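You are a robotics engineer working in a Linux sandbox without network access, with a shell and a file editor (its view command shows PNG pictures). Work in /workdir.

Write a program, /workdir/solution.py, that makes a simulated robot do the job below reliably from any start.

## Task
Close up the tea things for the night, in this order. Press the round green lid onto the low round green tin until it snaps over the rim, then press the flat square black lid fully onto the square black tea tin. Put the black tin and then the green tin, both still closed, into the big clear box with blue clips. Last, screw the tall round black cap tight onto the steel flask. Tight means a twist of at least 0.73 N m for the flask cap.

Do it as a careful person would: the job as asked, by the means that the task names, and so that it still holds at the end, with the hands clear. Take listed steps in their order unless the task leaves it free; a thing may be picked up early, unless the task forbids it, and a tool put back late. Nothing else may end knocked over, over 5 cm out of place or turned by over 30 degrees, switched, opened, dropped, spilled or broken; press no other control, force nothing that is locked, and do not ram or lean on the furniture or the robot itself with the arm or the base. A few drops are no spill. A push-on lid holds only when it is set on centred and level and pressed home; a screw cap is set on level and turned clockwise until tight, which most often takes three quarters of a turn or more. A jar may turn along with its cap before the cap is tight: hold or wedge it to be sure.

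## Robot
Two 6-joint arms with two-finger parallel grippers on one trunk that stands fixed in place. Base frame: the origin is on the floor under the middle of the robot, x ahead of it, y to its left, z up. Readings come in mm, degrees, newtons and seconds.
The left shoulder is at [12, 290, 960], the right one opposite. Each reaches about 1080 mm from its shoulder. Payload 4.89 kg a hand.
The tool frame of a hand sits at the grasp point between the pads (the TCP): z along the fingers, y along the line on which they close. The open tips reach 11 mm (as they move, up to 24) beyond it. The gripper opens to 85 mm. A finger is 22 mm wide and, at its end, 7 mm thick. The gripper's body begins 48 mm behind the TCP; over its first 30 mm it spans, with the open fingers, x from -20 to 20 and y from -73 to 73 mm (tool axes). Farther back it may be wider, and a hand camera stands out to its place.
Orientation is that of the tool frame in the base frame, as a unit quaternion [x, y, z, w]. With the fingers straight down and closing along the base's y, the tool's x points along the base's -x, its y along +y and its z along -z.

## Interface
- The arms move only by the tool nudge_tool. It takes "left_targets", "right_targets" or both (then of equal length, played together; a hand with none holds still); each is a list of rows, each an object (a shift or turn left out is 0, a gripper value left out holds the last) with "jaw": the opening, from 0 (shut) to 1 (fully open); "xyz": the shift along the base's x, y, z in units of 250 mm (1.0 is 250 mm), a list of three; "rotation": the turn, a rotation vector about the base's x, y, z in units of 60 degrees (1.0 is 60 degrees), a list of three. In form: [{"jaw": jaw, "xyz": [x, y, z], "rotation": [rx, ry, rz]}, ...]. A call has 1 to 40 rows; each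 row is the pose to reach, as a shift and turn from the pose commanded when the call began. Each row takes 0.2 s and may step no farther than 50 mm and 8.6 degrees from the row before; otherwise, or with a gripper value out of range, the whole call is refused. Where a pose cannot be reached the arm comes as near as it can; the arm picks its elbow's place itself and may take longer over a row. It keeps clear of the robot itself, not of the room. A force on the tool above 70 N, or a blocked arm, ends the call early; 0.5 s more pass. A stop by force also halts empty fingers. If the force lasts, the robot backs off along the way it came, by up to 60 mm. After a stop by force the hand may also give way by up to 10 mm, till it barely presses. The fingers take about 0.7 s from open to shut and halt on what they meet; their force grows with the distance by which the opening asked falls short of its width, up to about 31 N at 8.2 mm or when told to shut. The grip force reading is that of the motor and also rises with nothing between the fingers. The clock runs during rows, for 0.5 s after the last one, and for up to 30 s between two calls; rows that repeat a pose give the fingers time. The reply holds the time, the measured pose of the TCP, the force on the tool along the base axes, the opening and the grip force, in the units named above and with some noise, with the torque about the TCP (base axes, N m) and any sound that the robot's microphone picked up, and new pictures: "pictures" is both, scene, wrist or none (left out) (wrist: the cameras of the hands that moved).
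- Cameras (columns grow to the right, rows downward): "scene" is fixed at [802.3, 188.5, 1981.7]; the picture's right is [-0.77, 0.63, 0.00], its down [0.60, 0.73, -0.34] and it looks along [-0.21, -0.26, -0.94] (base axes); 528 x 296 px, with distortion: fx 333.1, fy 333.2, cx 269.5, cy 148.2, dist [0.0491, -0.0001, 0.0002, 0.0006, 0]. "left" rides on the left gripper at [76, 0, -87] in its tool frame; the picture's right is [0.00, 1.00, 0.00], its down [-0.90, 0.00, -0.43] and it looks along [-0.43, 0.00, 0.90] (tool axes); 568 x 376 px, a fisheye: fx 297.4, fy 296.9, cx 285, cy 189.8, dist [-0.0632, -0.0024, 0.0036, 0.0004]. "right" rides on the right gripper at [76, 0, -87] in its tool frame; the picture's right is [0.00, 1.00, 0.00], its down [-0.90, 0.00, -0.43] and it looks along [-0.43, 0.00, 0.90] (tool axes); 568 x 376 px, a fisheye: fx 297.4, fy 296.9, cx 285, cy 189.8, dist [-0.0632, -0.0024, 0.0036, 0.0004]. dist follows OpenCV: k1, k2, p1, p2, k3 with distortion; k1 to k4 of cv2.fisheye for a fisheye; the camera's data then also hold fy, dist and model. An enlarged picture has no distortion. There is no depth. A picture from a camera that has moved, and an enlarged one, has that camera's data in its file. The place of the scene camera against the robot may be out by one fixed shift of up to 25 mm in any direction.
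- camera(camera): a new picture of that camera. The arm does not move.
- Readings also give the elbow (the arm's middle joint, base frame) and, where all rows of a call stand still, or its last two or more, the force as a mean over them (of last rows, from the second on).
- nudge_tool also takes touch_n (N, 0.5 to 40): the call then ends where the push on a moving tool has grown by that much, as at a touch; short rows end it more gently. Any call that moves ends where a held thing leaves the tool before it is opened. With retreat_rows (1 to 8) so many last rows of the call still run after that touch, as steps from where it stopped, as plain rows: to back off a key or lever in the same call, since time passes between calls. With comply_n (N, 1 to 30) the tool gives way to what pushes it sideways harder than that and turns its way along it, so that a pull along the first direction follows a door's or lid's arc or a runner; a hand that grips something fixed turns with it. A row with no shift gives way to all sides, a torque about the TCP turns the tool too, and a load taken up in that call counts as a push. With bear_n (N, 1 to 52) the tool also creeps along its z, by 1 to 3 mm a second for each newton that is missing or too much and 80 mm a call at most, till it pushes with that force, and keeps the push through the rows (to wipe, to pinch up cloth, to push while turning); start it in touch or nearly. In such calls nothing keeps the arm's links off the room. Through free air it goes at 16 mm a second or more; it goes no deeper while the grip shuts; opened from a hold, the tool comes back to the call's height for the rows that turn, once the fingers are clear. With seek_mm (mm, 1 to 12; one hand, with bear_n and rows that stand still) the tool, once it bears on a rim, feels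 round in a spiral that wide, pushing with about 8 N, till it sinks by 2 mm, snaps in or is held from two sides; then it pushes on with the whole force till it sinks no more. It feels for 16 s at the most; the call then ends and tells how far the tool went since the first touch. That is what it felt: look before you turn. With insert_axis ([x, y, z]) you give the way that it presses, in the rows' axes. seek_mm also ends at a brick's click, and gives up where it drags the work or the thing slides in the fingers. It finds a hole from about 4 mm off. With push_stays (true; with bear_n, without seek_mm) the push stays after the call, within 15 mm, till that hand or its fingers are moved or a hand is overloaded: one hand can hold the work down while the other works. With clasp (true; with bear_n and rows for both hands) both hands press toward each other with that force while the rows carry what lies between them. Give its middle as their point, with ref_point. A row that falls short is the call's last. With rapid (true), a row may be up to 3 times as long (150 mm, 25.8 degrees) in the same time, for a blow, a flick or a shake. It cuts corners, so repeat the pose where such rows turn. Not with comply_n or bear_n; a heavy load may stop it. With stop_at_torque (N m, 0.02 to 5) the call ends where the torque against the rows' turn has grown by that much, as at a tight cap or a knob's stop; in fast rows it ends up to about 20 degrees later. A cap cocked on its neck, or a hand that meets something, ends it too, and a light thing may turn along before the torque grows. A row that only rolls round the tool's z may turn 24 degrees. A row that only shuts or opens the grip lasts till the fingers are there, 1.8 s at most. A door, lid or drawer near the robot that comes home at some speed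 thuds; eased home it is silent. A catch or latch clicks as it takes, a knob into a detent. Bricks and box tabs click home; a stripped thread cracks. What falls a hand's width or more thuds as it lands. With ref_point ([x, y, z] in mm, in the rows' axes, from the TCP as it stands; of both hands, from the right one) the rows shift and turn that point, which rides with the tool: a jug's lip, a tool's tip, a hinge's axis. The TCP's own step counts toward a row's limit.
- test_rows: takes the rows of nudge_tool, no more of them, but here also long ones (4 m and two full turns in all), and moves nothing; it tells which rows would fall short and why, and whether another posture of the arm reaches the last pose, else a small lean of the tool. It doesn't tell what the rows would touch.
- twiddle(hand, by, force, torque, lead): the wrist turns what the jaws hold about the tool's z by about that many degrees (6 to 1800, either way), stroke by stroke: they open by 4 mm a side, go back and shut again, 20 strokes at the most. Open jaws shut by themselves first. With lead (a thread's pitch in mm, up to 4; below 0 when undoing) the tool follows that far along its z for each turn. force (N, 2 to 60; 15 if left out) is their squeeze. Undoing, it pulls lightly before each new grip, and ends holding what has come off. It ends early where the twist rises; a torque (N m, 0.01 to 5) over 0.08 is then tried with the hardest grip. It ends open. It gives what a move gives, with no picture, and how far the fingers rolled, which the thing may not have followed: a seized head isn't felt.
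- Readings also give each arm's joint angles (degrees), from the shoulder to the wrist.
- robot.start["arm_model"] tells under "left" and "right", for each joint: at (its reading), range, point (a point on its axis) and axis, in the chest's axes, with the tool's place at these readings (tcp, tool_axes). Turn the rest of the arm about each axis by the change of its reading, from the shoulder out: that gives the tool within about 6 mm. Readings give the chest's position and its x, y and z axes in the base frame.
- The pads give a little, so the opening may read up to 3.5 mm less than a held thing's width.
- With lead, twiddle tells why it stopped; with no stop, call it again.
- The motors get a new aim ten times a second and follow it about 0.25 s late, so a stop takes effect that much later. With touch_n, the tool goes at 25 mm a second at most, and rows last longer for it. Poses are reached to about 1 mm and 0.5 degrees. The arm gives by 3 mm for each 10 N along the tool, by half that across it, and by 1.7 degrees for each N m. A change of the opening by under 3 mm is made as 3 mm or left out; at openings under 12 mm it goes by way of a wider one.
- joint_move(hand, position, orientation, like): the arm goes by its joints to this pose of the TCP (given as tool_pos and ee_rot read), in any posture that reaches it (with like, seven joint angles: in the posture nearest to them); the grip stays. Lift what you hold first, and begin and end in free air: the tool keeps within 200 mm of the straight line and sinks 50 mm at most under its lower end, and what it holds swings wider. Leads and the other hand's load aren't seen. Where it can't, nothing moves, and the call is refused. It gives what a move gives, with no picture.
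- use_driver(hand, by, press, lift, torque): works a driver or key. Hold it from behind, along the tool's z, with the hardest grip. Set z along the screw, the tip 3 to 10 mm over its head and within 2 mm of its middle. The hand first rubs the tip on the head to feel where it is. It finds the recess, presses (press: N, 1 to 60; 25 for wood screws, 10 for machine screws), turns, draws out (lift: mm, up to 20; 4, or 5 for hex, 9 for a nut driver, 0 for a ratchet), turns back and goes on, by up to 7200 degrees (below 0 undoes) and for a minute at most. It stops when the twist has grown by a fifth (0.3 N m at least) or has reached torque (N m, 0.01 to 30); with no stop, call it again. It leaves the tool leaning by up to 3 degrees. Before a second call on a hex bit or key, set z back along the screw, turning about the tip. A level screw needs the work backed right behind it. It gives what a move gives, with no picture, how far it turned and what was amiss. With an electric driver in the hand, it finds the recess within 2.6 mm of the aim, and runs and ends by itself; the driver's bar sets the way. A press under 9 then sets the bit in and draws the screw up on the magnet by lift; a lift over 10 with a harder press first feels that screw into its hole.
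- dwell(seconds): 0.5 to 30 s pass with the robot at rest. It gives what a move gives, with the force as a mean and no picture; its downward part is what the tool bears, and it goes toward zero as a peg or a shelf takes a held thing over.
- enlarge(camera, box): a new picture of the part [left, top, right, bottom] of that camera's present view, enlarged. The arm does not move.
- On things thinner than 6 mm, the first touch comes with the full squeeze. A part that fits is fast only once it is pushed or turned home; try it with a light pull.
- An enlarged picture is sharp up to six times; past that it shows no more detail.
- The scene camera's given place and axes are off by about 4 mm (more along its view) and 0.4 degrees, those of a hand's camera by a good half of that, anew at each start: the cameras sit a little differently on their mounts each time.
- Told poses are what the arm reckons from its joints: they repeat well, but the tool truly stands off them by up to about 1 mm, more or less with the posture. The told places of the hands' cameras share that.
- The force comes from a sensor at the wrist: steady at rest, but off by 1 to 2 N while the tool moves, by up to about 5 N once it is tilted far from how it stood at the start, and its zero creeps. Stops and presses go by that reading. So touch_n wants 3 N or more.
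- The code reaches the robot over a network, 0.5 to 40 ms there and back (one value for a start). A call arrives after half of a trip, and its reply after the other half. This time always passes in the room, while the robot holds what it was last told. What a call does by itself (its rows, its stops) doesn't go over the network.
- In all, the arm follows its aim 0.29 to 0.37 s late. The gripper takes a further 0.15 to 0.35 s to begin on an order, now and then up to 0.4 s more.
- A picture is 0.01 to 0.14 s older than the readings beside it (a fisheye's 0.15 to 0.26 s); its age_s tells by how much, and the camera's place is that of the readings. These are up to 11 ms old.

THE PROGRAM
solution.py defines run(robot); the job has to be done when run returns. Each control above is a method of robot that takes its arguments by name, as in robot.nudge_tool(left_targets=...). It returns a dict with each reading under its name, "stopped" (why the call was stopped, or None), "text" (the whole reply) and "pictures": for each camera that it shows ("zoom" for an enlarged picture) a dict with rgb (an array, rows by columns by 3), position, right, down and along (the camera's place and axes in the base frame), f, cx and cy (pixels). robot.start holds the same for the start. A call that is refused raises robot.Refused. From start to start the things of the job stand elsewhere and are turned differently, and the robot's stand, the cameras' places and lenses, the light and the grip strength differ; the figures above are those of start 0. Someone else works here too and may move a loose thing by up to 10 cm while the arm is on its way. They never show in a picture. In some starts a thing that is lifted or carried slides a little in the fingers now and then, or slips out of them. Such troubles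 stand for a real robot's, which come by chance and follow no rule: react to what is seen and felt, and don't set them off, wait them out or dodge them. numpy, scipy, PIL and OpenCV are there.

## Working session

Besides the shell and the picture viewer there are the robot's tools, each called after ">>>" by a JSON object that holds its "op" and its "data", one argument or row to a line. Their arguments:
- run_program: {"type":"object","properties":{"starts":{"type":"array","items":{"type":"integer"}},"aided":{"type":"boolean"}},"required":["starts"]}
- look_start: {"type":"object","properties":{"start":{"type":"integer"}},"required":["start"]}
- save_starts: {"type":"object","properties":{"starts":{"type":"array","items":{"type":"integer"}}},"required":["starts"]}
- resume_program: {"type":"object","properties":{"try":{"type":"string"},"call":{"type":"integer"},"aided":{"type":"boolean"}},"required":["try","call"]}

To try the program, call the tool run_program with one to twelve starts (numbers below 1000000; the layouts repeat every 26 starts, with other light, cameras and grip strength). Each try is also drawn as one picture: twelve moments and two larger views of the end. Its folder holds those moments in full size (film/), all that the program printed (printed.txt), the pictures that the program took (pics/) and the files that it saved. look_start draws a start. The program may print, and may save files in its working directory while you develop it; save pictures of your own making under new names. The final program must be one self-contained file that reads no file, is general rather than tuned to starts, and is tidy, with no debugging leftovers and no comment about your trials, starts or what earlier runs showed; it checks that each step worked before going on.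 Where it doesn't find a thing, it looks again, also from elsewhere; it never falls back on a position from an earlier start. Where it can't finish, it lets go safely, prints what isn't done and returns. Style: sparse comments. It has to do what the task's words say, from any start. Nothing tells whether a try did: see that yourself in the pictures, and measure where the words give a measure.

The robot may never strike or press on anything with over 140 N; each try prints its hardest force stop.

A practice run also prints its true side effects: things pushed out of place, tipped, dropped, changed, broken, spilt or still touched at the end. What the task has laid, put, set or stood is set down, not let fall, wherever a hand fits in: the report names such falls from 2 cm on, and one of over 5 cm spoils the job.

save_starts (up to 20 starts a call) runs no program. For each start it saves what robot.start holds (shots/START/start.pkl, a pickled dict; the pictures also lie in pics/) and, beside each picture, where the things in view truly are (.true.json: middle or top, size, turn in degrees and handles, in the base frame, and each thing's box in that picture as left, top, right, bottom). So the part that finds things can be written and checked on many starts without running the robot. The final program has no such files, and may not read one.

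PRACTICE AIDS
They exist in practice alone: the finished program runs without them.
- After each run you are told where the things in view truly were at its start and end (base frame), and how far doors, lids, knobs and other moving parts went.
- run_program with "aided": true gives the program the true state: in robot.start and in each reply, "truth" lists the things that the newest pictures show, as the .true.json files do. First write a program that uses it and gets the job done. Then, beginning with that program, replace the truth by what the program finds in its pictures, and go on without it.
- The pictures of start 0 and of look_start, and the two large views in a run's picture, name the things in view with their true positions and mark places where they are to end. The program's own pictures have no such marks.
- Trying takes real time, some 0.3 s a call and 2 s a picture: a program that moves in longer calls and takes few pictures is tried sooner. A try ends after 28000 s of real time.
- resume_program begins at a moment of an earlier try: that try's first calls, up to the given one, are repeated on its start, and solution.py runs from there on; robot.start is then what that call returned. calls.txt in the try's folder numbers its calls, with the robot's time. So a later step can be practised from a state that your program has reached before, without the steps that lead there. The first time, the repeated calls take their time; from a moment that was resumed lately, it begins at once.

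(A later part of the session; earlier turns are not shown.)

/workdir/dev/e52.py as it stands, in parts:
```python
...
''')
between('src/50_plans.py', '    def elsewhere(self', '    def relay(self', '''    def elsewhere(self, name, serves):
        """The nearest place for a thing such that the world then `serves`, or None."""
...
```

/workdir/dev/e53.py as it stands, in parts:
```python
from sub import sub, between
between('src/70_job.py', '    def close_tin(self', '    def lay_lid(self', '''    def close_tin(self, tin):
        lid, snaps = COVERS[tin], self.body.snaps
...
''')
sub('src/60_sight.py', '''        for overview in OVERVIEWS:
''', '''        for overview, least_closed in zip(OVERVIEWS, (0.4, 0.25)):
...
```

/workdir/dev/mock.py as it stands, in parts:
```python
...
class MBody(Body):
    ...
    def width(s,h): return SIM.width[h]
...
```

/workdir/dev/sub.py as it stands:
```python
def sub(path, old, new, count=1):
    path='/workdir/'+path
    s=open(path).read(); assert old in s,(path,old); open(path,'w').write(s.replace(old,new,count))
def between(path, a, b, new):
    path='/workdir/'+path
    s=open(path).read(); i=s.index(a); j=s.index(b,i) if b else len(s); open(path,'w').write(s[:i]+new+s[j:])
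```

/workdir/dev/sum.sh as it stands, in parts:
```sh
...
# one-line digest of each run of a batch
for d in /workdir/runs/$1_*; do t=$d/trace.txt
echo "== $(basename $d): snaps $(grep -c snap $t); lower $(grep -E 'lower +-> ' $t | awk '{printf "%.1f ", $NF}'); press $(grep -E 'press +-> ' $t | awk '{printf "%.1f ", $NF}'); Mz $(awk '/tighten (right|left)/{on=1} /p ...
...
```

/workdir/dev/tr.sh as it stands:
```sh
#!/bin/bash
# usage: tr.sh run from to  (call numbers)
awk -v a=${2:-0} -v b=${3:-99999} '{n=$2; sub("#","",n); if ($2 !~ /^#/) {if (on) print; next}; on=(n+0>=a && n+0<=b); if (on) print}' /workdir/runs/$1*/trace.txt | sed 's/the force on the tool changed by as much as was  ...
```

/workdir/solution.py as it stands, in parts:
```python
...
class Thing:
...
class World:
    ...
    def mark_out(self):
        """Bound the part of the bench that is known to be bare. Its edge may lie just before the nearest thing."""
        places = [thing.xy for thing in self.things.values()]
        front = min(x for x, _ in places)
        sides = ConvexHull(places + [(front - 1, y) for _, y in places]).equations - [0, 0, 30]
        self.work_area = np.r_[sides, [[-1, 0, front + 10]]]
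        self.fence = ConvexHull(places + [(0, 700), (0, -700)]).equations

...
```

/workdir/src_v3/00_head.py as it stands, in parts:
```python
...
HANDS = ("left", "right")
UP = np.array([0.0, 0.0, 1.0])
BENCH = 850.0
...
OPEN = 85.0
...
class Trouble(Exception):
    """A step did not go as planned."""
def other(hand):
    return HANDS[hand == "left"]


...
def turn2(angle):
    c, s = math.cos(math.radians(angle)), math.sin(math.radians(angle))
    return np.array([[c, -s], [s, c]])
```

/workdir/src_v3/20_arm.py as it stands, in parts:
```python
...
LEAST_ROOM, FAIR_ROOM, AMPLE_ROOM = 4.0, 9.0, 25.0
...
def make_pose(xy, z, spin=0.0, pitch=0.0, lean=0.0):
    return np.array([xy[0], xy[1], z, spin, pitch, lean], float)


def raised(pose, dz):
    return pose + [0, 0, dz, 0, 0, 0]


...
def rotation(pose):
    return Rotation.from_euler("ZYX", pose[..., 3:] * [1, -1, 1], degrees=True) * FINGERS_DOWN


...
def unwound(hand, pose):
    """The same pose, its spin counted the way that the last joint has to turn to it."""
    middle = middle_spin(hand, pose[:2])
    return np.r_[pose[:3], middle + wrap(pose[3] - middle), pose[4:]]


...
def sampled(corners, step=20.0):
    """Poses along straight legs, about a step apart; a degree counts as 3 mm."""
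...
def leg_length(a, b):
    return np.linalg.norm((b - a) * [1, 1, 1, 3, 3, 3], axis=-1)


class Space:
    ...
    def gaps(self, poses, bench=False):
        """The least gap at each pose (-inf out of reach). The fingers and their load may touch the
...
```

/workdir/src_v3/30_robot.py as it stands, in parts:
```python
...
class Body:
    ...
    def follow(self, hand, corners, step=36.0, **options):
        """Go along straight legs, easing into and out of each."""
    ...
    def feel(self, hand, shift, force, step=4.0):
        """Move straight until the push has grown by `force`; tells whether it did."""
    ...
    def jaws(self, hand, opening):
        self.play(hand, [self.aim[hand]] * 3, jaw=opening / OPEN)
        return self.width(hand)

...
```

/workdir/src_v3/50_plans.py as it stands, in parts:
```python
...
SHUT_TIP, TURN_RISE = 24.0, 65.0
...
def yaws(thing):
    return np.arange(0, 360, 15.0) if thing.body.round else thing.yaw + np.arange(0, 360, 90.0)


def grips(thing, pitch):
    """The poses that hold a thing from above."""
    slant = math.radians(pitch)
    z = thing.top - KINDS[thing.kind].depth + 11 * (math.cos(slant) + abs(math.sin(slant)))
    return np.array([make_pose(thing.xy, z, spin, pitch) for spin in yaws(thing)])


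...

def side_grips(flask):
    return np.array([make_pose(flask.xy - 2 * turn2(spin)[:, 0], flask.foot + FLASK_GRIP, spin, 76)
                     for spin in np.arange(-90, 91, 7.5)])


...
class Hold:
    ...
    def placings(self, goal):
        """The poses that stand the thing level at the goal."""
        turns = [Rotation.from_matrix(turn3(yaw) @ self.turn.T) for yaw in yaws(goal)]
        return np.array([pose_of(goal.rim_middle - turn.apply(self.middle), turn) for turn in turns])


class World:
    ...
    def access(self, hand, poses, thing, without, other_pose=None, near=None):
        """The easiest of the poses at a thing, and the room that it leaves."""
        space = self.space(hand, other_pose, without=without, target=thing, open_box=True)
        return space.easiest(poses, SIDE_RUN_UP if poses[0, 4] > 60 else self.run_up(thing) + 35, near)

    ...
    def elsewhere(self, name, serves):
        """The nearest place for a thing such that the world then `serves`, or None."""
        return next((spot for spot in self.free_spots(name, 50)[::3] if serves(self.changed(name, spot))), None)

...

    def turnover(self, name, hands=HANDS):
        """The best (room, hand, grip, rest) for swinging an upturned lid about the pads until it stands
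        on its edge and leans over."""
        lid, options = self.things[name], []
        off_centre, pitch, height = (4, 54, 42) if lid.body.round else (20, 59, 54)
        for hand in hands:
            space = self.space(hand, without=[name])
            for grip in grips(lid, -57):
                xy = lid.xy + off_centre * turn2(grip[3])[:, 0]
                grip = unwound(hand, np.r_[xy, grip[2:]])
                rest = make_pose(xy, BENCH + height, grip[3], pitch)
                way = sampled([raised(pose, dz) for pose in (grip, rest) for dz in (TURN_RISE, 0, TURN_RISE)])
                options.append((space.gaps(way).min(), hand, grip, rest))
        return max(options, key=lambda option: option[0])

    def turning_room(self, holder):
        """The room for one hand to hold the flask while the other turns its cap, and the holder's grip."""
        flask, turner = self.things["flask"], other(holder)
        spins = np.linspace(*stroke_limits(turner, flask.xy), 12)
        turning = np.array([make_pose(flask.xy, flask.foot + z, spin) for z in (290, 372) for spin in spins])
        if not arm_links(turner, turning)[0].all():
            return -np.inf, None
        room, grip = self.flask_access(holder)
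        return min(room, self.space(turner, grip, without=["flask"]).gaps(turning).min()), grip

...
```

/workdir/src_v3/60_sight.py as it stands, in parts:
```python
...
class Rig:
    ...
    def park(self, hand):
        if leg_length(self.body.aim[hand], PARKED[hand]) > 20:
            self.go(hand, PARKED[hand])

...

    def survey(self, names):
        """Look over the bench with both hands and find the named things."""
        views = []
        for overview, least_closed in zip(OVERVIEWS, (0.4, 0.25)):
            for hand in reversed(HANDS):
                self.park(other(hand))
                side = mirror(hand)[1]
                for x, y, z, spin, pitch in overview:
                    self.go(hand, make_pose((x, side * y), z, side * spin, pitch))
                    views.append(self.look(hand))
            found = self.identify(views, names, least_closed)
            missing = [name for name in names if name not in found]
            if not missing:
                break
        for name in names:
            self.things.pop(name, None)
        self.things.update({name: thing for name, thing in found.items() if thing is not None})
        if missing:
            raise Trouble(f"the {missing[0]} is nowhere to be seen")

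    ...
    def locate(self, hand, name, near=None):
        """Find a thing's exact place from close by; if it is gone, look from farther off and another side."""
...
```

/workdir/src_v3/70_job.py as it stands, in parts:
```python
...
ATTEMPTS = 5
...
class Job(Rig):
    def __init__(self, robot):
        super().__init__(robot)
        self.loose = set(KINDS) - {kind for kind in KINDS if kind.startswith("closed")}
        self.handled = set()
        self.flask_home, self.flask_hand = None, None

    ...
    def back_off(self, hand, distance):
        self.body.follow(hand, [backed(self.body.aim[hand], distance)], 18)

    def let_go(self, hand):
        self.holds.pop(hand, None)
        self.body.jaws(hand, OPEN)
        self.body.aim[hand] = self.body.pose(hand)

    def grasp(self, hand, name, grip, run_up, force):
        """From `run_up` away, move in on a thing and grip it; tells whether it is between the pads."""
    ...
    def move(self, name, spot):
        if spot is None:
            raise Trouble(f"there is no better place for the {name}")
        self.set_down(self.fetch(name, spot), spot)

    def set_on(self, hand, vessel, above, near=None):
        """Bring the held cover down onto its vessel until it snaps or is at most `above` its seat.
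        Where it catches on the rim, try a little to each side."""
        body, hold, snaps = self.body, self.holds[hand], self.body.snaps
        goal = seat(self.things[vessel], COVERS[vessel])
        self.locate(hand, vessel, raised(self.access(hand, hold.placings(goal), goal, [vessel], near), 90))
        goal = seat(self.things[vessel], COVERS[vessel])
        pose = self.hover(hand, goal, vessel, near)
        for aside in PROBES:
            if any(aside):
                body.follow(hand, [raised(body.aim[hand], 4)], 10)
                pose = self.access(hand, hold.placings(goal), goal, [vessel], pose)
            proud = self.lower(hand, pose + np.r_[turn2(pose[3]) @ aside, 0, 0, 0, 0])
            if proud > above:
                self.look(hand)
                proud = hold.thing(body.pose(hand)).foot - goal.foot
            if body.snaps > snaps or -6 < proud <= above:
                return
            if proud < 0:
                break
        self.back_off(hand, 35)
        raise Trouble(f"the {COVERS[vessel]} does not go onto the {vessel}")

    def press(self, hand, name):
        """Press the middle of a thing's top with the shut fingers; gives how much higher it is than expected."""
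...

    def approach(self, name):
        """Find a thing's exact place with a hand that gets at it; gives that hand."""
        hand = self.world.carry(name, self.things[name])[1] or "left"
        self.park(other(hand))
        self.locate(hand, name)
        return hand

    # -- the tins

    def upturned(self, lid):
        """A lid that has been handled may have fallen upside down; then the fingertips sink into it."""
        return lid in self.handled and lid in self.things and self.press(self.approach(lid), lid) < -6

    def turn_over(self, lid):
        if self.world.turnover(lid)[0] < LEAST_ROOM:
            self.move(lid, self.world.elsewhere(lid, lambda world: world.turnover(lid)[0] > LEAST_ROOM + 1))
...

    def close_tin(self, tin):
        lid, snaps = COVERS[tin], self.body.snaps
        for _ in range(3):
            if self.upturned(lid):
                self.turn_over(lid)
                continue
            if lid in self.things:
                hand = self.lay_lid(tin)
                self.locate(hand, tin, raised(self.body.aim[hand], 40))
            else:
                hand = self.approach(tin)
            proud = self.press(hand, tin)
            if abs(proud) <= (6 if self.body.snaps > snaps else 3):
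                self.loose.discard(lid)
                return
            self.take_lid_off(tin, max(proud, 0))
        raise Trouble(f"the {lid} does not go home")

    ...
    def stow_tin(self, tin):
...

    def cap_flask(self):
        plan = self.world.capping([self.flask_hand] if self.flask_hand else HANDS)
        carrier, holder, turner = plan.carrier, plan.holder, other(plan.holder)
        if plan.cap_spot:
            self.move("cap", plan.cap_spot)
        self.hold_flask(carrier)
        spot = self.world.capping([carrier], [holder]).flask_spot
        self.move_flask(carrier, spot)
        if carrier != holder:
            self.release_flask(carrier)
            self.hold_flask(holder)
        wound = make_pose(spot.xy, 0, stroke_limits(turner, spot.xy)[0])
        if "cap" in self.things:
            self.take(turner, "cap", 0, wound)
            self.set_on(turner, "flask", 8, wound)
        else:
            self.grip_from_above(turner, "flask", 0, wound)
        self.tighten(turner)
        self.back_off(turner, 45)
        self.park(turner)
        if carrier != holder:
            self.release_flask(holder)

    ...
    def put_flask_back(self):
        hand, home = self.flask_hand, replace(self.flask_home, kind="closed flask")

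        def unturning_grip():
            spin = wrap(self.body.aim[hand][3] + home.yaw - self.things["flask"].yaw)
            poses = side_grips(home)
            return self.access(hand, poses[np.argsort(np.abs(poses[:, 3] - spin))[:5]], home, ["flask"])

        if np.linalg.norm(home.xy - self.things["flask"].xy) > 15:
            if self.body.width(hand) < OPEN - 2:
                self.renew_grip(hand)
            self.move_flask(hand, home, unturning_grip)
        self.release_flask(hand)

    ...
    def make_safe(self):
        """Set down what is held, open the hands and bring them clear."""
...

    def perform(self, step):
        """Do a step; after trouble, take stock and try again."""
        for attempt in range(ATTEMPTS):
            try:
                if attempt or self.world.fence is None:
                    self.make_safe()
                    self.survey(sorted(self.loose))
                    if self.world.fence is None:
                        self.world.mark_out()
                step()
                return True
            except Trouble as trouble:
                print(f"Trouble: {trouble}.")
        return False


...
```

View /workdir/pics/a.png

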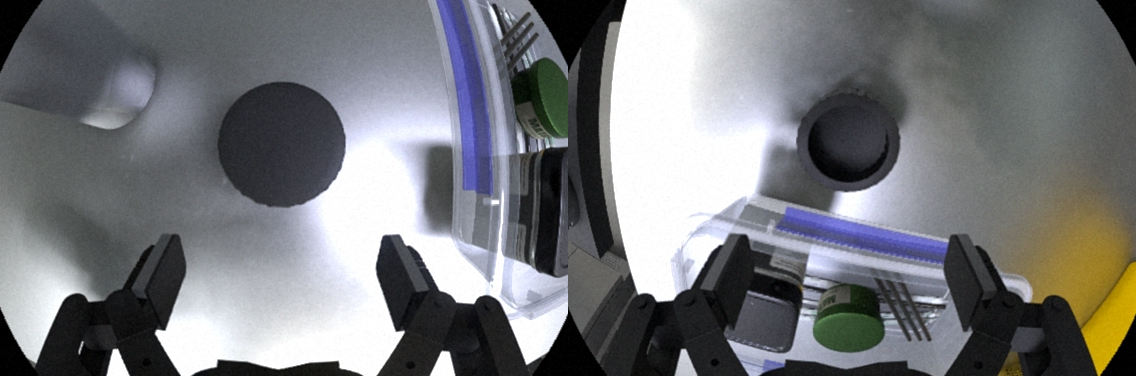

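```bash
cd /workdir; grep -h -H SLID runs/*/trace.txt | sed 's/  */ /g; s/runs\///; s/\/trace.txt//' | cut -c1-110; echo; grep -H -E "carry_flask +-> False|lift +-> False" runs/*/trace.txt | sed 's/  */ /g; s/runs\///; s/\/trace.txt//' | cut -c1-110; sed -n 190,200p runs/031_start123/calls.txt | cut -c1-250; cat runs/031_start114/printed.txt | head
```

```text
021_start54: 86.4 #39 SLID green lid [0.0, 0.0, -3.9] tilt 0.0
021_start55: 136.6 #64 SLID black lid [0.6, 0.0, 2.7] tilt 0.0
022_start24: 419.6 #201 SLID cap [-0.0, 0.0, -2.8] tilt 0.0
022_start24: 421.9 #203 SLID cap [0.0, -0.0, 2.8] tilt 0.0
022_start25: 468.0 #240 SLID cap [0.0, 0.0, -3.7] tilt 0.0
023_start101: 135.4 #65 SLID black lid [0.0, 0.0, 2.7] tilt 0.0
023_start102: 134.3 #60 SLID black lid [-0.0, -0.0, 4.0] tilt 0.0
023_start105: 86.7 #38 SLID green lid [0.0, -0.0, -4.5] tilt 0.0
025_start1: 355.2 #151 SLID black lid [0.0, 0.0, 10.1] tilt 0.0
025_start4: 385.9 #168 SLID black lid [-0.0, -0.0, 3.3] tilt 0.0
025_start4: 388.2 #170 SLID black lid [0.0, 0.0, -3.3] tilt 0.0
025_start4: 480.8 #214 SLID black tin [0.0, -0.0, 3.3] tilt 0.0
025_start4: 483.9 #216 SLID black tin [-0.0, 0.0, -3.3] tilt 0.0
025_start9: 476.6 #210 SLID black tin [-0.0, -0.0, 4.3] tilt 0.0
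026_start18: 250.8 #110 SLID black tin [-0.0, 0.0, 3.5] tilt 0.0
027_start12: 323.1 #156 SLID green lid [0.0, 0.0, 6.0] tilt 0.0
027_start12: 500.3 #253 SLID black lid [0.0, -0.0, 3.7] tilt 0.0
027_start25: 277.4 #140 SLID green lid [0.0, -0.0, 7.0] tilt 0.0
031_start113: 133.2 #61 SLID black lid [-0.0, 0.0, 3.7] tilt 0.0
031_start113: 135.5 #63 SLID black lid [0.0, -0.0, -3.7] tilt 0.0
031_start115: 136.6 #60 SLID black lid [0.0, -0.0, 3.3] tilt 0.0
031_start117: 134.7 #61 SLID black lid [-0.0, -0.0, 5.6] tilt 0.0
031_start122: 134.8 #63 SLID black lid [0.0, -0.0, 5.4] tilt 0.0
031_start122: 141.8 #65 SLID black lid [0.0, -0.0, 6.4] tilt 0.0
031_start122: 272.4 #130 SLID black lid [0.0, -0.0, 3.3] tilt 0.0
031_start122: 381.5 #171 SLID black tin [-1.9, 0.0, 3.3] tilt 2.2
031_start123: 605.2 #297 SLID cap [0.0, 0.0, 4.3] tilt 0.0
031_start123: 795.4 #401 SLID cap [0.0, 0.0, 5.9] tilt 0.0

019_start13: 364.8 #170 carry_flask -> False
020_start5: 337.4 #156 carry_flask -> False
020_start5: 404.5 #192 carry_flask -> False
020_start5: 441.8 #210 carry_flask -> False
021_start0: 412.4 #206 carry_flask -> False
021_start54: 392.1 #198 carry_flask -> False
022_start25: 425.2 #218 carry_flask -> False
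023_start102: 360.1 #160 carry_flask -> False
023_start105: 371.6 #173 carry_flask -> False
023_start106: 355.9 #171 carry_flask -> False
023_start110: 487.2 #236 carry_flask -> False
031_start112: 451.0 #199 carry_flask -> False
190 399.0 s nudge_tool
191 400.1 s nudge_tool
192 402.8 s nudge_tool
193 405.2 s nudge_tool
194 407.3 s nudge_tool
195 411.1 s nudge_tool
196 412.9 s nudge_tool
197 415.4 s nudge_tool
198 417.7 s nudge_tool
199 419.6 s nudge_tool
200 425.1 s nudge_tool
[88s #37] Trouble: the left arm was stopped in row 7 (left hand): the held thing left the tool; the commanded pose is now the measured one.
[626s #315] Done.
[626s #315] cpu 36s pictures 47
```

```bash
cd /workdir/dev; python - <<'E'
from sub import *
between('src/50_plans.py','    def turnover(self','    def turning_room','''    def turnover(self, name, hands=HANDS):
        """The best (room, hand, poses) of the `swings` for an upturned cover."""
        options = []
        for hand in hands:
            space = self.space(hand, without=[name])
            for spin in yaws(self.things[name]):
                poses = [unwound(hand, pose) for pose in swings(self.things[name], spin)]
                way = sampled([raised(pose, dz) for pose in poses for dz in (TURN_RISE, 0, TURN_RISE)])
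                options.append((space.gaps(way).min(), hand, poses))
        return max(options, key=lambda option: option[0])

''')
sub('src/50_plans.py','def side_grips(flask):','''def swings(cover, spin):
    """Where to grip an upturned cover and where to let go of it, in turns. A lid is swung about the pads
    until it stands on its edge and leans over; the cap goes by way of its side."""
    if cover.kind == "cap":
        stages = ((23, -50), (34, 40), (37.5, -50), (20, 40))
        poses = np.array([make_pose(cover.xy, BENCH + height, spin, pitch) for height, pitch in stages])
        poses[:, :3] -= rotation(poses).apply([0, 0, 8])
        return poses
    off_centre, pitch, height = (4, 54, 42) if cover.body.round else (20, 59, 54)
    xy = cover.xy + off_centre * turn2(spin)[:, 0]
    return np.array([make_pose(xy, grips(cover, -57)[0, 2], spin, -57), make_pose(xy, BENCH + height, spin, pitch)])


def side_grips(flask):''')
between('src/70_job.py','    # -- the tins','    def close_tin','''    # -- covers that have fallen

    def right_way_up(self, cover):
        """A cover that has been handled may lie upside down; then the fingertips sink into it."""
        for _ in range(3):
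            if cover not in self.handled or cover not in self.things or self.press(self.approach(cover), cover) > -6:
                return
            self.turn_over(cover)
        raise Trouble(f"the {cover} stays upside down")

    def turn_over(self, cover):
        if self.world.turnover(cover)[0] < LEAST_ROOM:
            self.move(cover, self.world.elsewhere(cover, lambda world: world.turnover(cover)[0] > LEAST_ROOM + 1))
        body, hand = self.body, self.world.turnover(cover)[1]
        self.park(other(hand))
        self.locate(hand, cover)
        room, _, poses = self.world.turnover(cover, [hand])
        if room < LEAST_ROOM - 2 or not self.grasp(hand, cover, poses[0], TURN_RISE, 4):
            raise Trouble(f"the {cover} can't be turned over")
        for grip, rest in zip(poses[::2], poses[1::2]):
            if body.width(hand) > OPEN - 2:
                body.follow(hand, [grip], 24)
                body.jaws(hand, 0)
            body.follow(hand, [raised(grip, 55), raised(rest, 25)], 14)
            body.feel(hand, -25 * UP, 3, 2.0)
            self.let_go(hand)
        self.back_off(hand, TURN_RISE)

    # -- the tins

''')
sub('src/70_job.py','''            if self.upturned(lid):
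                self.turn_over(lid)
                continue
''','''            self.right_way_up(lid)
''')
sub('src/70_job.py','''    def cap_flask(self):
''','''    def cap_flask(self):
        self.right_way_up("cap")
''')
sub('src/70_job.py','''                body.follow(hand, [raised(body.aim[hand], 4)], 10)
                pose = self.access(hand, hold.placings(goal), goal, [vessel], pose)
''','''                pose = min((unwound(hand, p) for p in hold.placings(goal)), key=lambda p: leg_length(p, pose))
                body.follow(hand, [raised(body.aim[hand], 4), np.r_[pose[:2], body.aim[hand][2] + 4, pose[3:]]], 10)
''')
sub('src/70_job.py','''        hand, home = self.flask_hand, replace(self.flask_home, kind="closed flask")
''','''        hand, home = self.flask_hand, self.flask_home
''')
E
grep -n "flask_home\|home" /workdir/src/70_job.py; cat /workdir/dev/mock.py
```

```text
17:        self.flask_home, self.flask_hand = None, None
222:        raise Trouble(f"the {lid} does not go home")
227:        home = seat(self.things[tin], lid)
228:        self.things[lid] = replace(home, foot=home.foot + proud)
229:        self.move(lid, self.world.elsewhere(lid, lambda world: world.carry(lid, home, tin)[0] >= 2 * FAIR_ROOM))
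281:                self.flask_hand, self.flask_home = self.flask_hand or hand, self.flask_home or flask
415:        hand, home = self.flask_hand, self.flask_home
418:            spin = wrap(self.body.aim[hand][3] + home.yaw - self.things["flask"].yaw)
419:            poses = side_grips(home)
420:            return self.access(hand, poses[np.argsort(np.abs(poses[:, 3] - spin))[:5]], home, ["flask"])
422:        if np.linalg.norm(home.xy - self.things["flask"].xy) > 15:
425:            self.move_flask(hand, home, unturning_grip)
"""Kinematic stand-in with perfect sight: runs the real planning code on made-up layouts."""
import load
from load import *
import io, contextlib
G=load.__dict__
S=pickle.load(open("/workdir/runs/005_start13/saved.pkl","rb")); FLOOR=Floor([mkview(s,np.array([-0.02,-0.09,0,-1.75,0.45,0])) for s in S[:2]],layout(13)["box"])
class Sim:
    def __init__(s,L):
        s.true={k:replace(t,yaw=0.0) if t.body.round else t for k,t in L.items()}; s.held={}; s.turned=0; s.length=0; s.notes=[]; s.least=99
        s.pose={'left':make_pose((347.5,171.6),1339.7),'right':make_pose((349.4,-168.6),1283.6)}; s.width={h:85.0 for h in HANDS}
SIM=None
class MBody(Body):
    def __init__(s,robot):
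        s.snaps=0; s.readings={f'{h}_moment':[0,0,0] for h in HANDS}; s.aim={h:SIM.pose[h].copy() for h in HANDS}
    def pose(s,h): return unwound(h,SIM.pose[h])
    def width(s,h): return SIM.width[h]
    def weight(s,h): return 4.0 if h in SIM.held and SIM.held[h].thing(SIM.pose[h]).foot>BENCH+3 else 0.0
    def play(s,h,poses,jaw=None,**o):
        stopped=None; poses=np.array([unwound(h,p) for p in poses])
        if not arm_links(h,poses)[0].all(): SIM.notes.append(f'UNREACHED{np.round(poses[~arm_links(h,poses)[0]][0]).tolist()}')
        for p in poses:
            if 'touch_n' in o:
                under=None
                if h in SIM.held:
                    H=SIM.held[h]; t=H.thing(p); floor=BENCH
                    for n,v in SIM.true.items():
                        if n!=H.name and v.beside(t.xy)<0: floor=max(floor,BOX_FLOOR if n=='box' else seat(v,H.name).foot+1 if v.kind in COVERS else 0)
                    under=floor-t.foot
                elif SIM.width[h]<10:
                    tip=p[:3]+rotation(p).apply([11*np.sign(round(p[4])),0,SHUT_TIP]); under=max(v.top for v in SIM.true.values() if v.beside(tip[:2])<0)-tip[2]
                if under is not None and under>0: SIM.pose[h]=raised(p,under); stopped='touch'; break
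            if 'stop_at_torque' in o:
                SIM.turned+=4
                if SIM.turned>280: stopped='torque'; s.readings[f'{h}_moment']=[0,0,1.0]; break
            SIM.length+=leg_length(SIM.pose[h],p); SIM.pose[h]=p.copy()
        if jaw==0:
            near=[(np.linalg.norm(v.xy-SIM.pose[h][:2]),n) for n,v in SIM.true.items() if n!='box' and -25<v.top-SIM.pose[h][2]<130 and SIM.pose[h][2]-v.top<10]
            d,n=min(near,default=(99,None))
            if d<15:
                SIM.width[h]=2*SIM.true[n].body.half_y
                if not(n=='flask' and SIM.pose[h][4]<60): SIM.held[h]=Hold(n,SIM.true[n],SIM.pose[h])
                else: SIM.width[h]=75
            else: SIM.width[h]=0
        elif jaw==1:
            SIM.width[h]=85.0
            if h in SIM.held:
                H=SIM.held.pop(h); t=H.thing(SIM.pose[h]); t=replace(t,kind=SIM.true[H.name].kind); SIM.true[H.name]=t if t.foot>BENCH+2 else replace(t,foot=BENCH)
                for v,c in COVERS.items():
                    if c==H.name and np.linalg.norm(SIM.true[v].xy-t.xy)<5: del SIM.true[c]; SIM.true[v]=closed(SIM.true[v]); s.snaps+=1
        s.aim[h]=s.pose(h) if stopped else poses[-1]
        return {'stopped':stopped,f'{h}_moment':s.readings[f'{h}_moment']}
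class V: mount=np.ones(6)
def fit(views,kind,place,start,*a,**k): return np.array(start,float),1.0
G.update(Body=MBody,refine=lambda v,t,*a,**k:(t,1.0),fit_outline=fit,Floor=lambda *a:FLOOR)
Rig.look=lambda s,h,name=None:V()
Rig.recognise=lambda s,v,n,*a:replace(SIM.true[n],kind=s.things[n].kind)
Rig.identify=lambda s,v,names,*a:{n:SIM.true.get(n) for n in names}
_take=Job.take
def take(s,h,n,pitch,*a): SIM.notes.append(f'{n.replace(" ","")}:{h[0]}{pitch}'); return _take(s,h,n,pitch,*a)
Job.take=take
_mf=Job.move_flask
def mf(s,h,spot,*a): SIM.notes.append(f'flask:{h[0]}{np.linalg.norm(spot.xy-s.things["flask"].xy):.0f}'); return _mf(s,h,spot,*a)
Job.move_flask=mf
G['ATTEMPTS']=2
def simulate(L):
    global SIM
    SIM=Sim(L); out=io.StringIO()
    with contextlib.redirect_stdout(out):
        try: run(None)
        except Exception as e:
            import traceback; print('CRASH',traceback.format_exc()[-600:])
    return out.getvalue().replace('\n',' '),' '.join(SIM.notes),SIM.length
def known(n): return {k:Thing(**v) for k,v in pickle.load(open('/workdir/dev/layouts.pkl','rb'))[n].items()}
def made_up(seed):
    r=np.random.default_rng(seed)
    b=np.array([r.choice([550,600,650,700,750,750,800,800,850]),r.choice([-350,-350,-300,-300,-300,-250,-250,-200])],float)
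    L={'box':Thing('box',*b),'green lid':Thing('green lid',*(b+[-200,310])),'black lid':Thing('black lid',*(b+[-150,620])),'cap':Thing('cap',*(b+[-50,230]))}
    for k,lo,hi,xr,gap in (('green tin',(-310,210),(50,690),(360,860),90),('black tin',(-85,335),(270,770),(560,960),100),('flask',(-105,150),(345,545),(630,1025),110)):
        while True:
            p=b+r.uniform(lo,hi)
            if xr[0]<p[0]<xr[1] and all(np.linalg.norm(p-t.xy)>gap for t in L.values()) and L['box'].beside(p)>70: break
        L[k]=Thing(k,*p,r.uniform(-180,180))
    return L
def shifted(seed):
    r=np.random.default_rng(seed); L=known(seed%26); k=sorted(L)[r.integers(7)]; front=L['box'].x-300
    while True:
        t=L[k].at(L[k].xy+r.uniform(60,100)*turn2(r.uniform(0,360))[:,0]); ring=t.hull()[:24]
        if front<t.x<1030 and all(o.beside(ring).min()>20 for n,o in L.items() if n!=k): break
    L[k]=t; return L
def any_layout(n): return known(n) if n<26 else made_up(n) if n<1040 else shifted(n)
def one(n):
    t0=time.process_time(); text,notes,length=simulate(any_layout(n))
    return f"{n} {'ok ' if text=='Done. ' and 'UNREACHED' not in notes else 'BAD' if 'Done.' not in text else 'meh'} {notes} {length/1000:.1f}m {time.process_time()-t0:.0f}s {'' if text=='Done. ' else text}"
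if __name__=='__main__':
    import multiprocessing as mp
    ns=range(int(sys.argv[1]),int(sys.argv[2])) if len(sys.argv)==3 else [int(a) for a in sys.argv[1].split(',')]
    with mp.Pool(2) as pool:
        for line in pool.imap(one,ns): print(line,flush=True)
```

```bash
cd /workdir/dev; python - <<'E'
from sub import *
sub('src/70_job.py','''        hand, home = self.flask_hand, self.flask_home
''','''        hand, home = self.flask_hand, replace(self.flask_home, kind=self.things["flask"].kind)
''')
sub('src/70_job.py','''        self.handled = set()
''','''        self.handled, self.unsure = set(), True
''')
between('src/70_job.py','    def perform(self',None,'''    def perform(self, step, needed=None):
        """Do a step. After trouble, take stock and try again once the needed things are found."""
        for _ in range(ATTEMPTS):
            try:
                if self.unsure:
                    self.make_safe()
                    self.survey(sorted(self.loose), sorted(needed or self.loose))
                    if self.world.fence is None:
                        self.world.mark_out()
                step()
                self.unsure = False
                return True
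            except Trouble as trouble:
                print(f"Trouble: {trouble}.")
                self.unsure = True
        return False


def run(robot):
    job = Job(robot)
    steps = [("closing the green tin", lambda: job.close_tin("green tin")),
             ("closing the black tin", lambda: job.close_tin("black tin")),
             ("putting the black tin into the box", lambda: job.stow_tin("black tin")),
             ("putting the green tin into the box", lambda: job.stow_tin("green tin")),
             ("screwing the cap onto the flask", job.cap_flask)]
    while steps and job.perform(steps[0][1]):
        del steps[0]
    undone = [text for text, _ in steps]
    if job.flask_home and not job.perform(job.put_flask_back, ["flask"]):
        undone.append("putting the flask back")
    try:
        job.make_safe()
    except Trouble as trouble:
        print(f"The hands may not be clear: {trouble}.")
    print("Not done: " + ", ".join(undone) + "." if undone else "Done.")
''')
sub('src/60_sight.py','''    def survey(self, names):
        """Look over the bench with both hands and find the named things."""''','''    def survey(self, names, needed):
        """Look over the bench with both hands for the named things, until the needed ones are found."""''')
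sub('src/60_sight.py','missing = [name for name in names if name not in found]','missing = [name for name in needed if name not in found]')
E
cd /workdir; cat > dev/h_cap.py <<'E'

# harness: resume with the tins stowed and the cap dropped
def _run(robot):
    job = Job(robot)
    job.make_safe()
    job.loose = {"box", "cap", "flask"}
    job.survey(sorted(job.loose), sorted(job.loose))
    b = job.things["box"]
    job.things["a"], job.things["b"], job.things["c"] = Thing("green lid", b.x - 200, b.y + 310), Thing("green lid", b.x - 150, b.y + 620), Thing("green lid", b.x + 200, b.y + 600)
    job.world.mark_out()
    for k in "abc": del job.things[k]
    job.handled.add("cap"); job.unsure = False
    print(job.perform(job.cap_flask))
    print(job.perform(job.put_flask_back, ["flask"]))
    job.make_safe()
E
./devbuild.sh; cat dev/h_cap.py >> solution.py; cd dev; OMP_NUM_THREADS=1 python mock.py 0 26 | cut -c1-150
```

```text
0 ok  greenlid:l0 blacklid:l0 blacktin:r24 greentin:r0 flask:l288 cap:r0 flask:l288 22.5m 8s 
1 ok  greenlid:l0 blacklid:l0 blacktin:l24 greentin:r0 flask:l223 cap:r0 flask:l223 23.7m 7s 
2 ok  greenlid:l0 blacklid:l0 blacktin:l24 greentin:r0 flask:l377 cap:r0 flask:l377 23.9m 5s 
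3 ok  greenlid:l0 blacklid:l0 blacktin:l24 greentin:r0 flask:l374 cap:r0 flask:l374 24.4m 8s 
4 ok  greenlid:l0 blacklid:l0 blacktin:l0 greentin:r0 flask:l349 cap:r0 flask:l349 23.8m 7s 
5 ok  greenlid:l0 blacklid:l0 blacktin:r0 greentin:r0 flask:l335 cap:r0 flask:l335 21.9m 6s 
6 ok  greenlid:l0 blacklid:l0 blacktin:l36 greentin:r0 flask:l307 cap:r0 flask:l307 24.0m 8s 
7 ok  greenlid:l0 blacklid:l0 blacktin:r12 greentin:r0 cap:l0 flask:r180 cap:l0 flask:r180 24.5m 9s 
8 ok  greenlid:l0 blacklid:l24 blacktin:l24 blacktin:r0 greentin:r24 flask:l286 cap:r0 flask:l286 27.9m 15s 
9 ok  greenlid:l0 blacklid:l0 blacktin:l0 greentin:r0 flask:l290 cap:r0 flask:l290 23.3m 7s 
10 ok  greenlid:l0 blacklid:l0 blacktin:l0 greentin:r0 flask:l342 cap:r0 flask:l342 23.3m 7s 
11 ok  greenlid:l0 blacklid:l0 blacktin:l24 greentin:r0 flask:l286 cap:r0 flask:l286 24.5m 9s 
12 ok  greenlid:l0 blacklid:l0 blacktin:l12 greentin:r-12 flask:l138 cap:r0 flask:l138 23.3m 7s 
13 ok  greenlid:l0 blacklid:l0 blacktin:l12 greentin:r-24 flask:l177 cap:r0 flask:l177 24.4m 8s 
14 ok  greenlid:l0 blacklid:l0 blacktin:l12 greentin:r0 flask:l138 cap:r0 flask:l138 22.9m 8s 
15 ok  greenlid:r0 blacklid:l0 blacktin:l24 greentin:r0 flask:l319 cap:r0 flask:l319 24.7m 8s 
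16 ok  greenlid:l0 blacklid:l0 blacktin:l36 greentin:r0 flask:l406 cap:r0 flask:l406 26.1m 5s 
17 ok  greenlid:l0 blacklid:l0 blacktin:l12 greentin:r0 flask:l137 cap:r0 flask:l137 23.4m 6s 
18 ok  greenlid:l0 blacklid:l0 blacktin:l0 blacktin:r36 greentin:r-12 cap:l-36 flask:r41 cap:l0 flask:r41 32.5m 11s 
19 ok  greenlid:l0 blacklid:l0 blacktin:r0 greentin:r0 flask:l326 cap:r0 flask:l326 21.8m 6s 
20 ok  greenlid:l0 blacklid:l0 blacktin:l24 greentin:r0 flask:l372 cap:r0 flask:l372 24.2m 5s 
21 ok  greenlid:l0 blacklid:l0 blacktin:l24 greentin:r0 flask:l322 cap:r0 flask:l322 24.0m 9s 
22 ok  greenlid:l0 blacklid:l0 blacktin:r24 greentin:r0 flask:l371 cap:r0 flask:l371 22.4m 5s 
23 ok  greenlid:l0 blacklid:l0 blacktin:l12 greentin:r-12 flask:l399 cap:r0 flask:l399 24.9m 5s 
24 ok  greenlid:l0 blacklid:l0 blacktin:l12 greentin:r-12 flask:l187 cap:r0 flask:l187 23.4m 6s 
25 ok  greenlid:l0 blacklid:l0 blacktin:l12 greentin:r0 flask:l308 cap:r0 flask:l308 23.9m 8s 
```

>>> {"op": "resume_program", "data": {
  "try": "031_start123",
  "call": 201
}}

```text
start 123: the program ran to its end; ended at 732 s after 120 calls; force stops 0; side effects: flask was pushed out of place; picture: runs/032_start123/film.png
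truly, at the start (base frame, mm): matcha tin middle [527.0, 101.0, 872.0], turned -3.0 degrees; tea tin middle [629.0, 108.0, 906.0], turned -60.0 degrees; clip box middle [646.0, -350.0, 900.0], turned -90.0 degrees; steel flask middle [983.0, -21.0, 990.0], turned -59.0 degrees; matcha tin lid middle [450.0, -40.0, 856.0], turned -90.0 degrees
truly, at the end (base frame, mm): matcha tin middle [657.0, -375.0, 883.0], turned -107.0 degrees; tea tin middle [560.0, -305.0, 910.0], turned 0.0 degrees; clip box middle [646.0, -351.0, 900.0], turned -90.0 degrees; steel flask middle [661.0, 20.0, 990.0], turned -68.0 degrees; whisk tube lid middle [500.0, 800.0, 949.0], turned -90.0 degrees
truly, parts that move: left box clip turns from 0 (shut) to 198 (open) degrees: 196.7 at the start, 196.7 to 198 on the way, 198 at the end; right box clip turns from 0 (shut) to 198 (open) degrees: 196.7 at the start, 196.7 to 196.7 on the way, 196.7 at the end; middle bench drawer slides from 0 (shut) to 340 (open) mm: 0 at the start, 0 to 0 on the way, 0 at the end; left bench drawer slides from 0 (shut) to 340 (open) mm: 0 at the start, 0 to 0 on the way, 0 at the end
[722s #117] True
[726s #119] True
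[732s #120] cpu 9s pictures 24
```

```bash
cd /workdir; W=170 dev/tr.sh 032_start123 0 75 | grep -v "fit \|pic" | head -90
```

```text
 0.0 #0 make_safe 
 0.0 #0 survey (box,cap,flask) (box,cap,flask)
 469.0 #16 identify (View,View,View,View,View,View) (box,cap,flask) 0.40 -> {flask(661.0,18.0,y0.0,f850.0), cap(604.0,-180.0,y0.0,f850.0), box(649.0,-354.0,y0.0,f850.0)}
 469.0 #16 cap_flask 
 469.0 #16 right_way_up cap
 469.0 #16 approach cap
 479.1 #18 calibrate right
 483.4 #20 recognise View cap False -> cap(605.8,-182.2,y0.0,f850.0)
 500.6 #28 recognise View cap False -> cap(604.3,-180.1,y0.0,f850.0)
 500.6 #28 approach -> right
 500.6 #28 press right cap
 505.7 #30 . right [604.4, -180.2, 940.5, 89.7, 0.1, -0.1] w0.0 g25.9 F[0.0, 1.1, 1.0] Mz0.02 
 508.6 #31 . right [604.9, -180.5, 914.8, 89.7, 0.1, -0.1] w0.0 g26.8 F[-0.2, 0.4, 0.4] Mz0.02 
 512.5 #32 . right [605.1, -180.6, 899.7, 89.7, 0.0, -0.3] w0.0 g23.1 F[-4.3, -1.3, 20.9] Mz0.0 
 516.6 #34 . right [604.8, -180.4, 910.4, 89.7, 0.0, -0.2] w85.1 g0.1 F[-0.3, 0.6, -0.1] Mz-0.01 
 516.6 #34 press -> -20.30
 516.6 #34 turn_over cap
 516.6 #34 move cap cap(600.0,-140.0,y0.0,f850.0)
 516.6 #34 fetch cap cap(600.0,-140.0,y0.0,f850.0)
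 516.6 #34 take right cap 12
 516.6 #34 grip_from_above right cap 12 None
 524.8 #37 recognise View cap False -> cap(583.4,-178.4,y0.0,f850.0)
 524.8 #37 MOVED cap 21
 524.8 #37 grasp right cap [583.4, -178.4, 882.0, -105.0, 12.0, 0.0] 39 4
 533.9 #43 . right [583.8, -178.2, 882.8, -105.2, 11.9, 0.1] w85.1 g0.0 F[-0.5, 0.7, 0.6] Mz0.05 
 535.8 #44 . right [583.9, -178.2, 882.9, -105.2, 11.9, 0.1] w73.9 g32.2 F[-0.3, 0.5, 0.2] Mz0.04 
 535.8 #44 grasp -> True
 535.8 #44 lift right cap 30
 537.9 #45 lift -> True
 537.9 #45 fetch -> right
 537.9 #45 set_down right cap(600.0,-140.0,y0.0,f850.0)
 537.9 #45 hover right cap(600.0,-140.0,y0.0,f850.0)
 540.3 #47 SLID cap [0.8, -0.0, 3.8] tilt 0.0
 541.9 #48 hover -> [599.9, -139.7, 886.7, -75.2, 11.9, 0.1]
 541.9 #48 lower right [599.9, -139.7, 886.7, -75.2, 11.9, 0.1]
 547.8 #50 . right [600.6, -139.5, 882.9, -75.0, 12.0, 0.1] w73.9 g32.2 F[-0.5, 0.1, 1.4] Mz0.02 row 21: TOUCH
 547.8 #50 lower -> -3.84
 547.8 #50 leave right 850.00
 549.5 #51 . right [600.6, -139.5, 882.9, -75.0, 12.0, 0.1] w85.1 g0.0 F[-0.5, 0.4, 0.7] Mz0.02 
 555.4 #54 recognise View cap False -> cap(599.8,-139.3,y30.2,f850.0)
 555.4 #54 grasp right cap [605.9, -139.3, 878.1, 0.0, -50.0, 0.0] 65.00 4
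 562.8 #56 . right [605.6, -138.8, 878.1, -0.2, -50.2, -0.1] w85.1 g0.1 F[-0.4, -1.3, 0.2] Mz-0.11 
 564.7 #57 . right [605.7, -138.8, 878.4, 0.1, -50.2, 0.2] w74.5 g32.2 F[-0.5, -1.3, 0.4] Mz-0.11 
 564.7 #57 grasp -> True
 575.8 #59 . right [594.2, -139.8, 892.8, 0.2, 40.0, 0.2] w74.5 g32.8 F[0.9, 0.6, 0.6] Mz-0.03 row 13: TOUCH
 577.5 #60 . right [594.2, -139.8, 892.8, 0.2, 39.9, 0.2] w85.1 g0.0 F[0.4, 0.3, -0.3] Mz0.0 
 584.6 #62 . right [606.5, -139.0, 892.3, -0.1, -49.7, -0.3] w73.9 g32.4 F[0.2, -1.5, -0.4] Mz-0.15 
 595.6 #64 . right [594.9, -138.9, 879.7, -0.6, 40.2, 0.2] w73.9 g32.5 F[0.9, 0.5, 0.2] Mz-0.02 row 13: TOUCH
 597.3 #65 . right [594.9, -139.0, 879.7, -0.6, 40.2, 0.2] w84.7 g0.0 F[0.8, 0.0, -0.9] Mz0.02 
 599.4 #66 approach cap
 602.5 #68 recognise View cap False -> cap(598.6,-138.9,y30.2,f850.0)
 602.5 #68 approach -> right
 602.5 #68 press right cap
 607.1 #70 . right [598.9, -138.3, 939.8, 45.2, -0.2, 0.1] w0.0 g26.2 F[0.9, 0.0, -0.4] Mz0.0 
 609.7 #71 . right [598.6, -138.9, 919.5, 45.2, -0.3, -0.0] w0.0 g23.3 F[0.0, 0.2, 1.8] Mz0.01 row 11: TOUCH
 612.1 #72 . right [598.6, -138.9, 919.5, 45.2, -0.3, -0.0] w0.0 g22.9 F[0.1, 0.8, 2.0] Mz0.01 row 9: TOUCH
 616.1 #74 . right [598.5, -138.8, 939.4, 45.2, -0.2, 0.1] w85.1 g0.1 F[0.4, 0.3, 0.3] Mz0.0 
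 616.1 #74 press -> -0.50
 616.1 #74 capping (left,right) -> (left,left,flask(661.0,18.0,y0.0,f850.0),None)
 616.1 #74 hold_flask left
 621.2 #75 calibrate left
```

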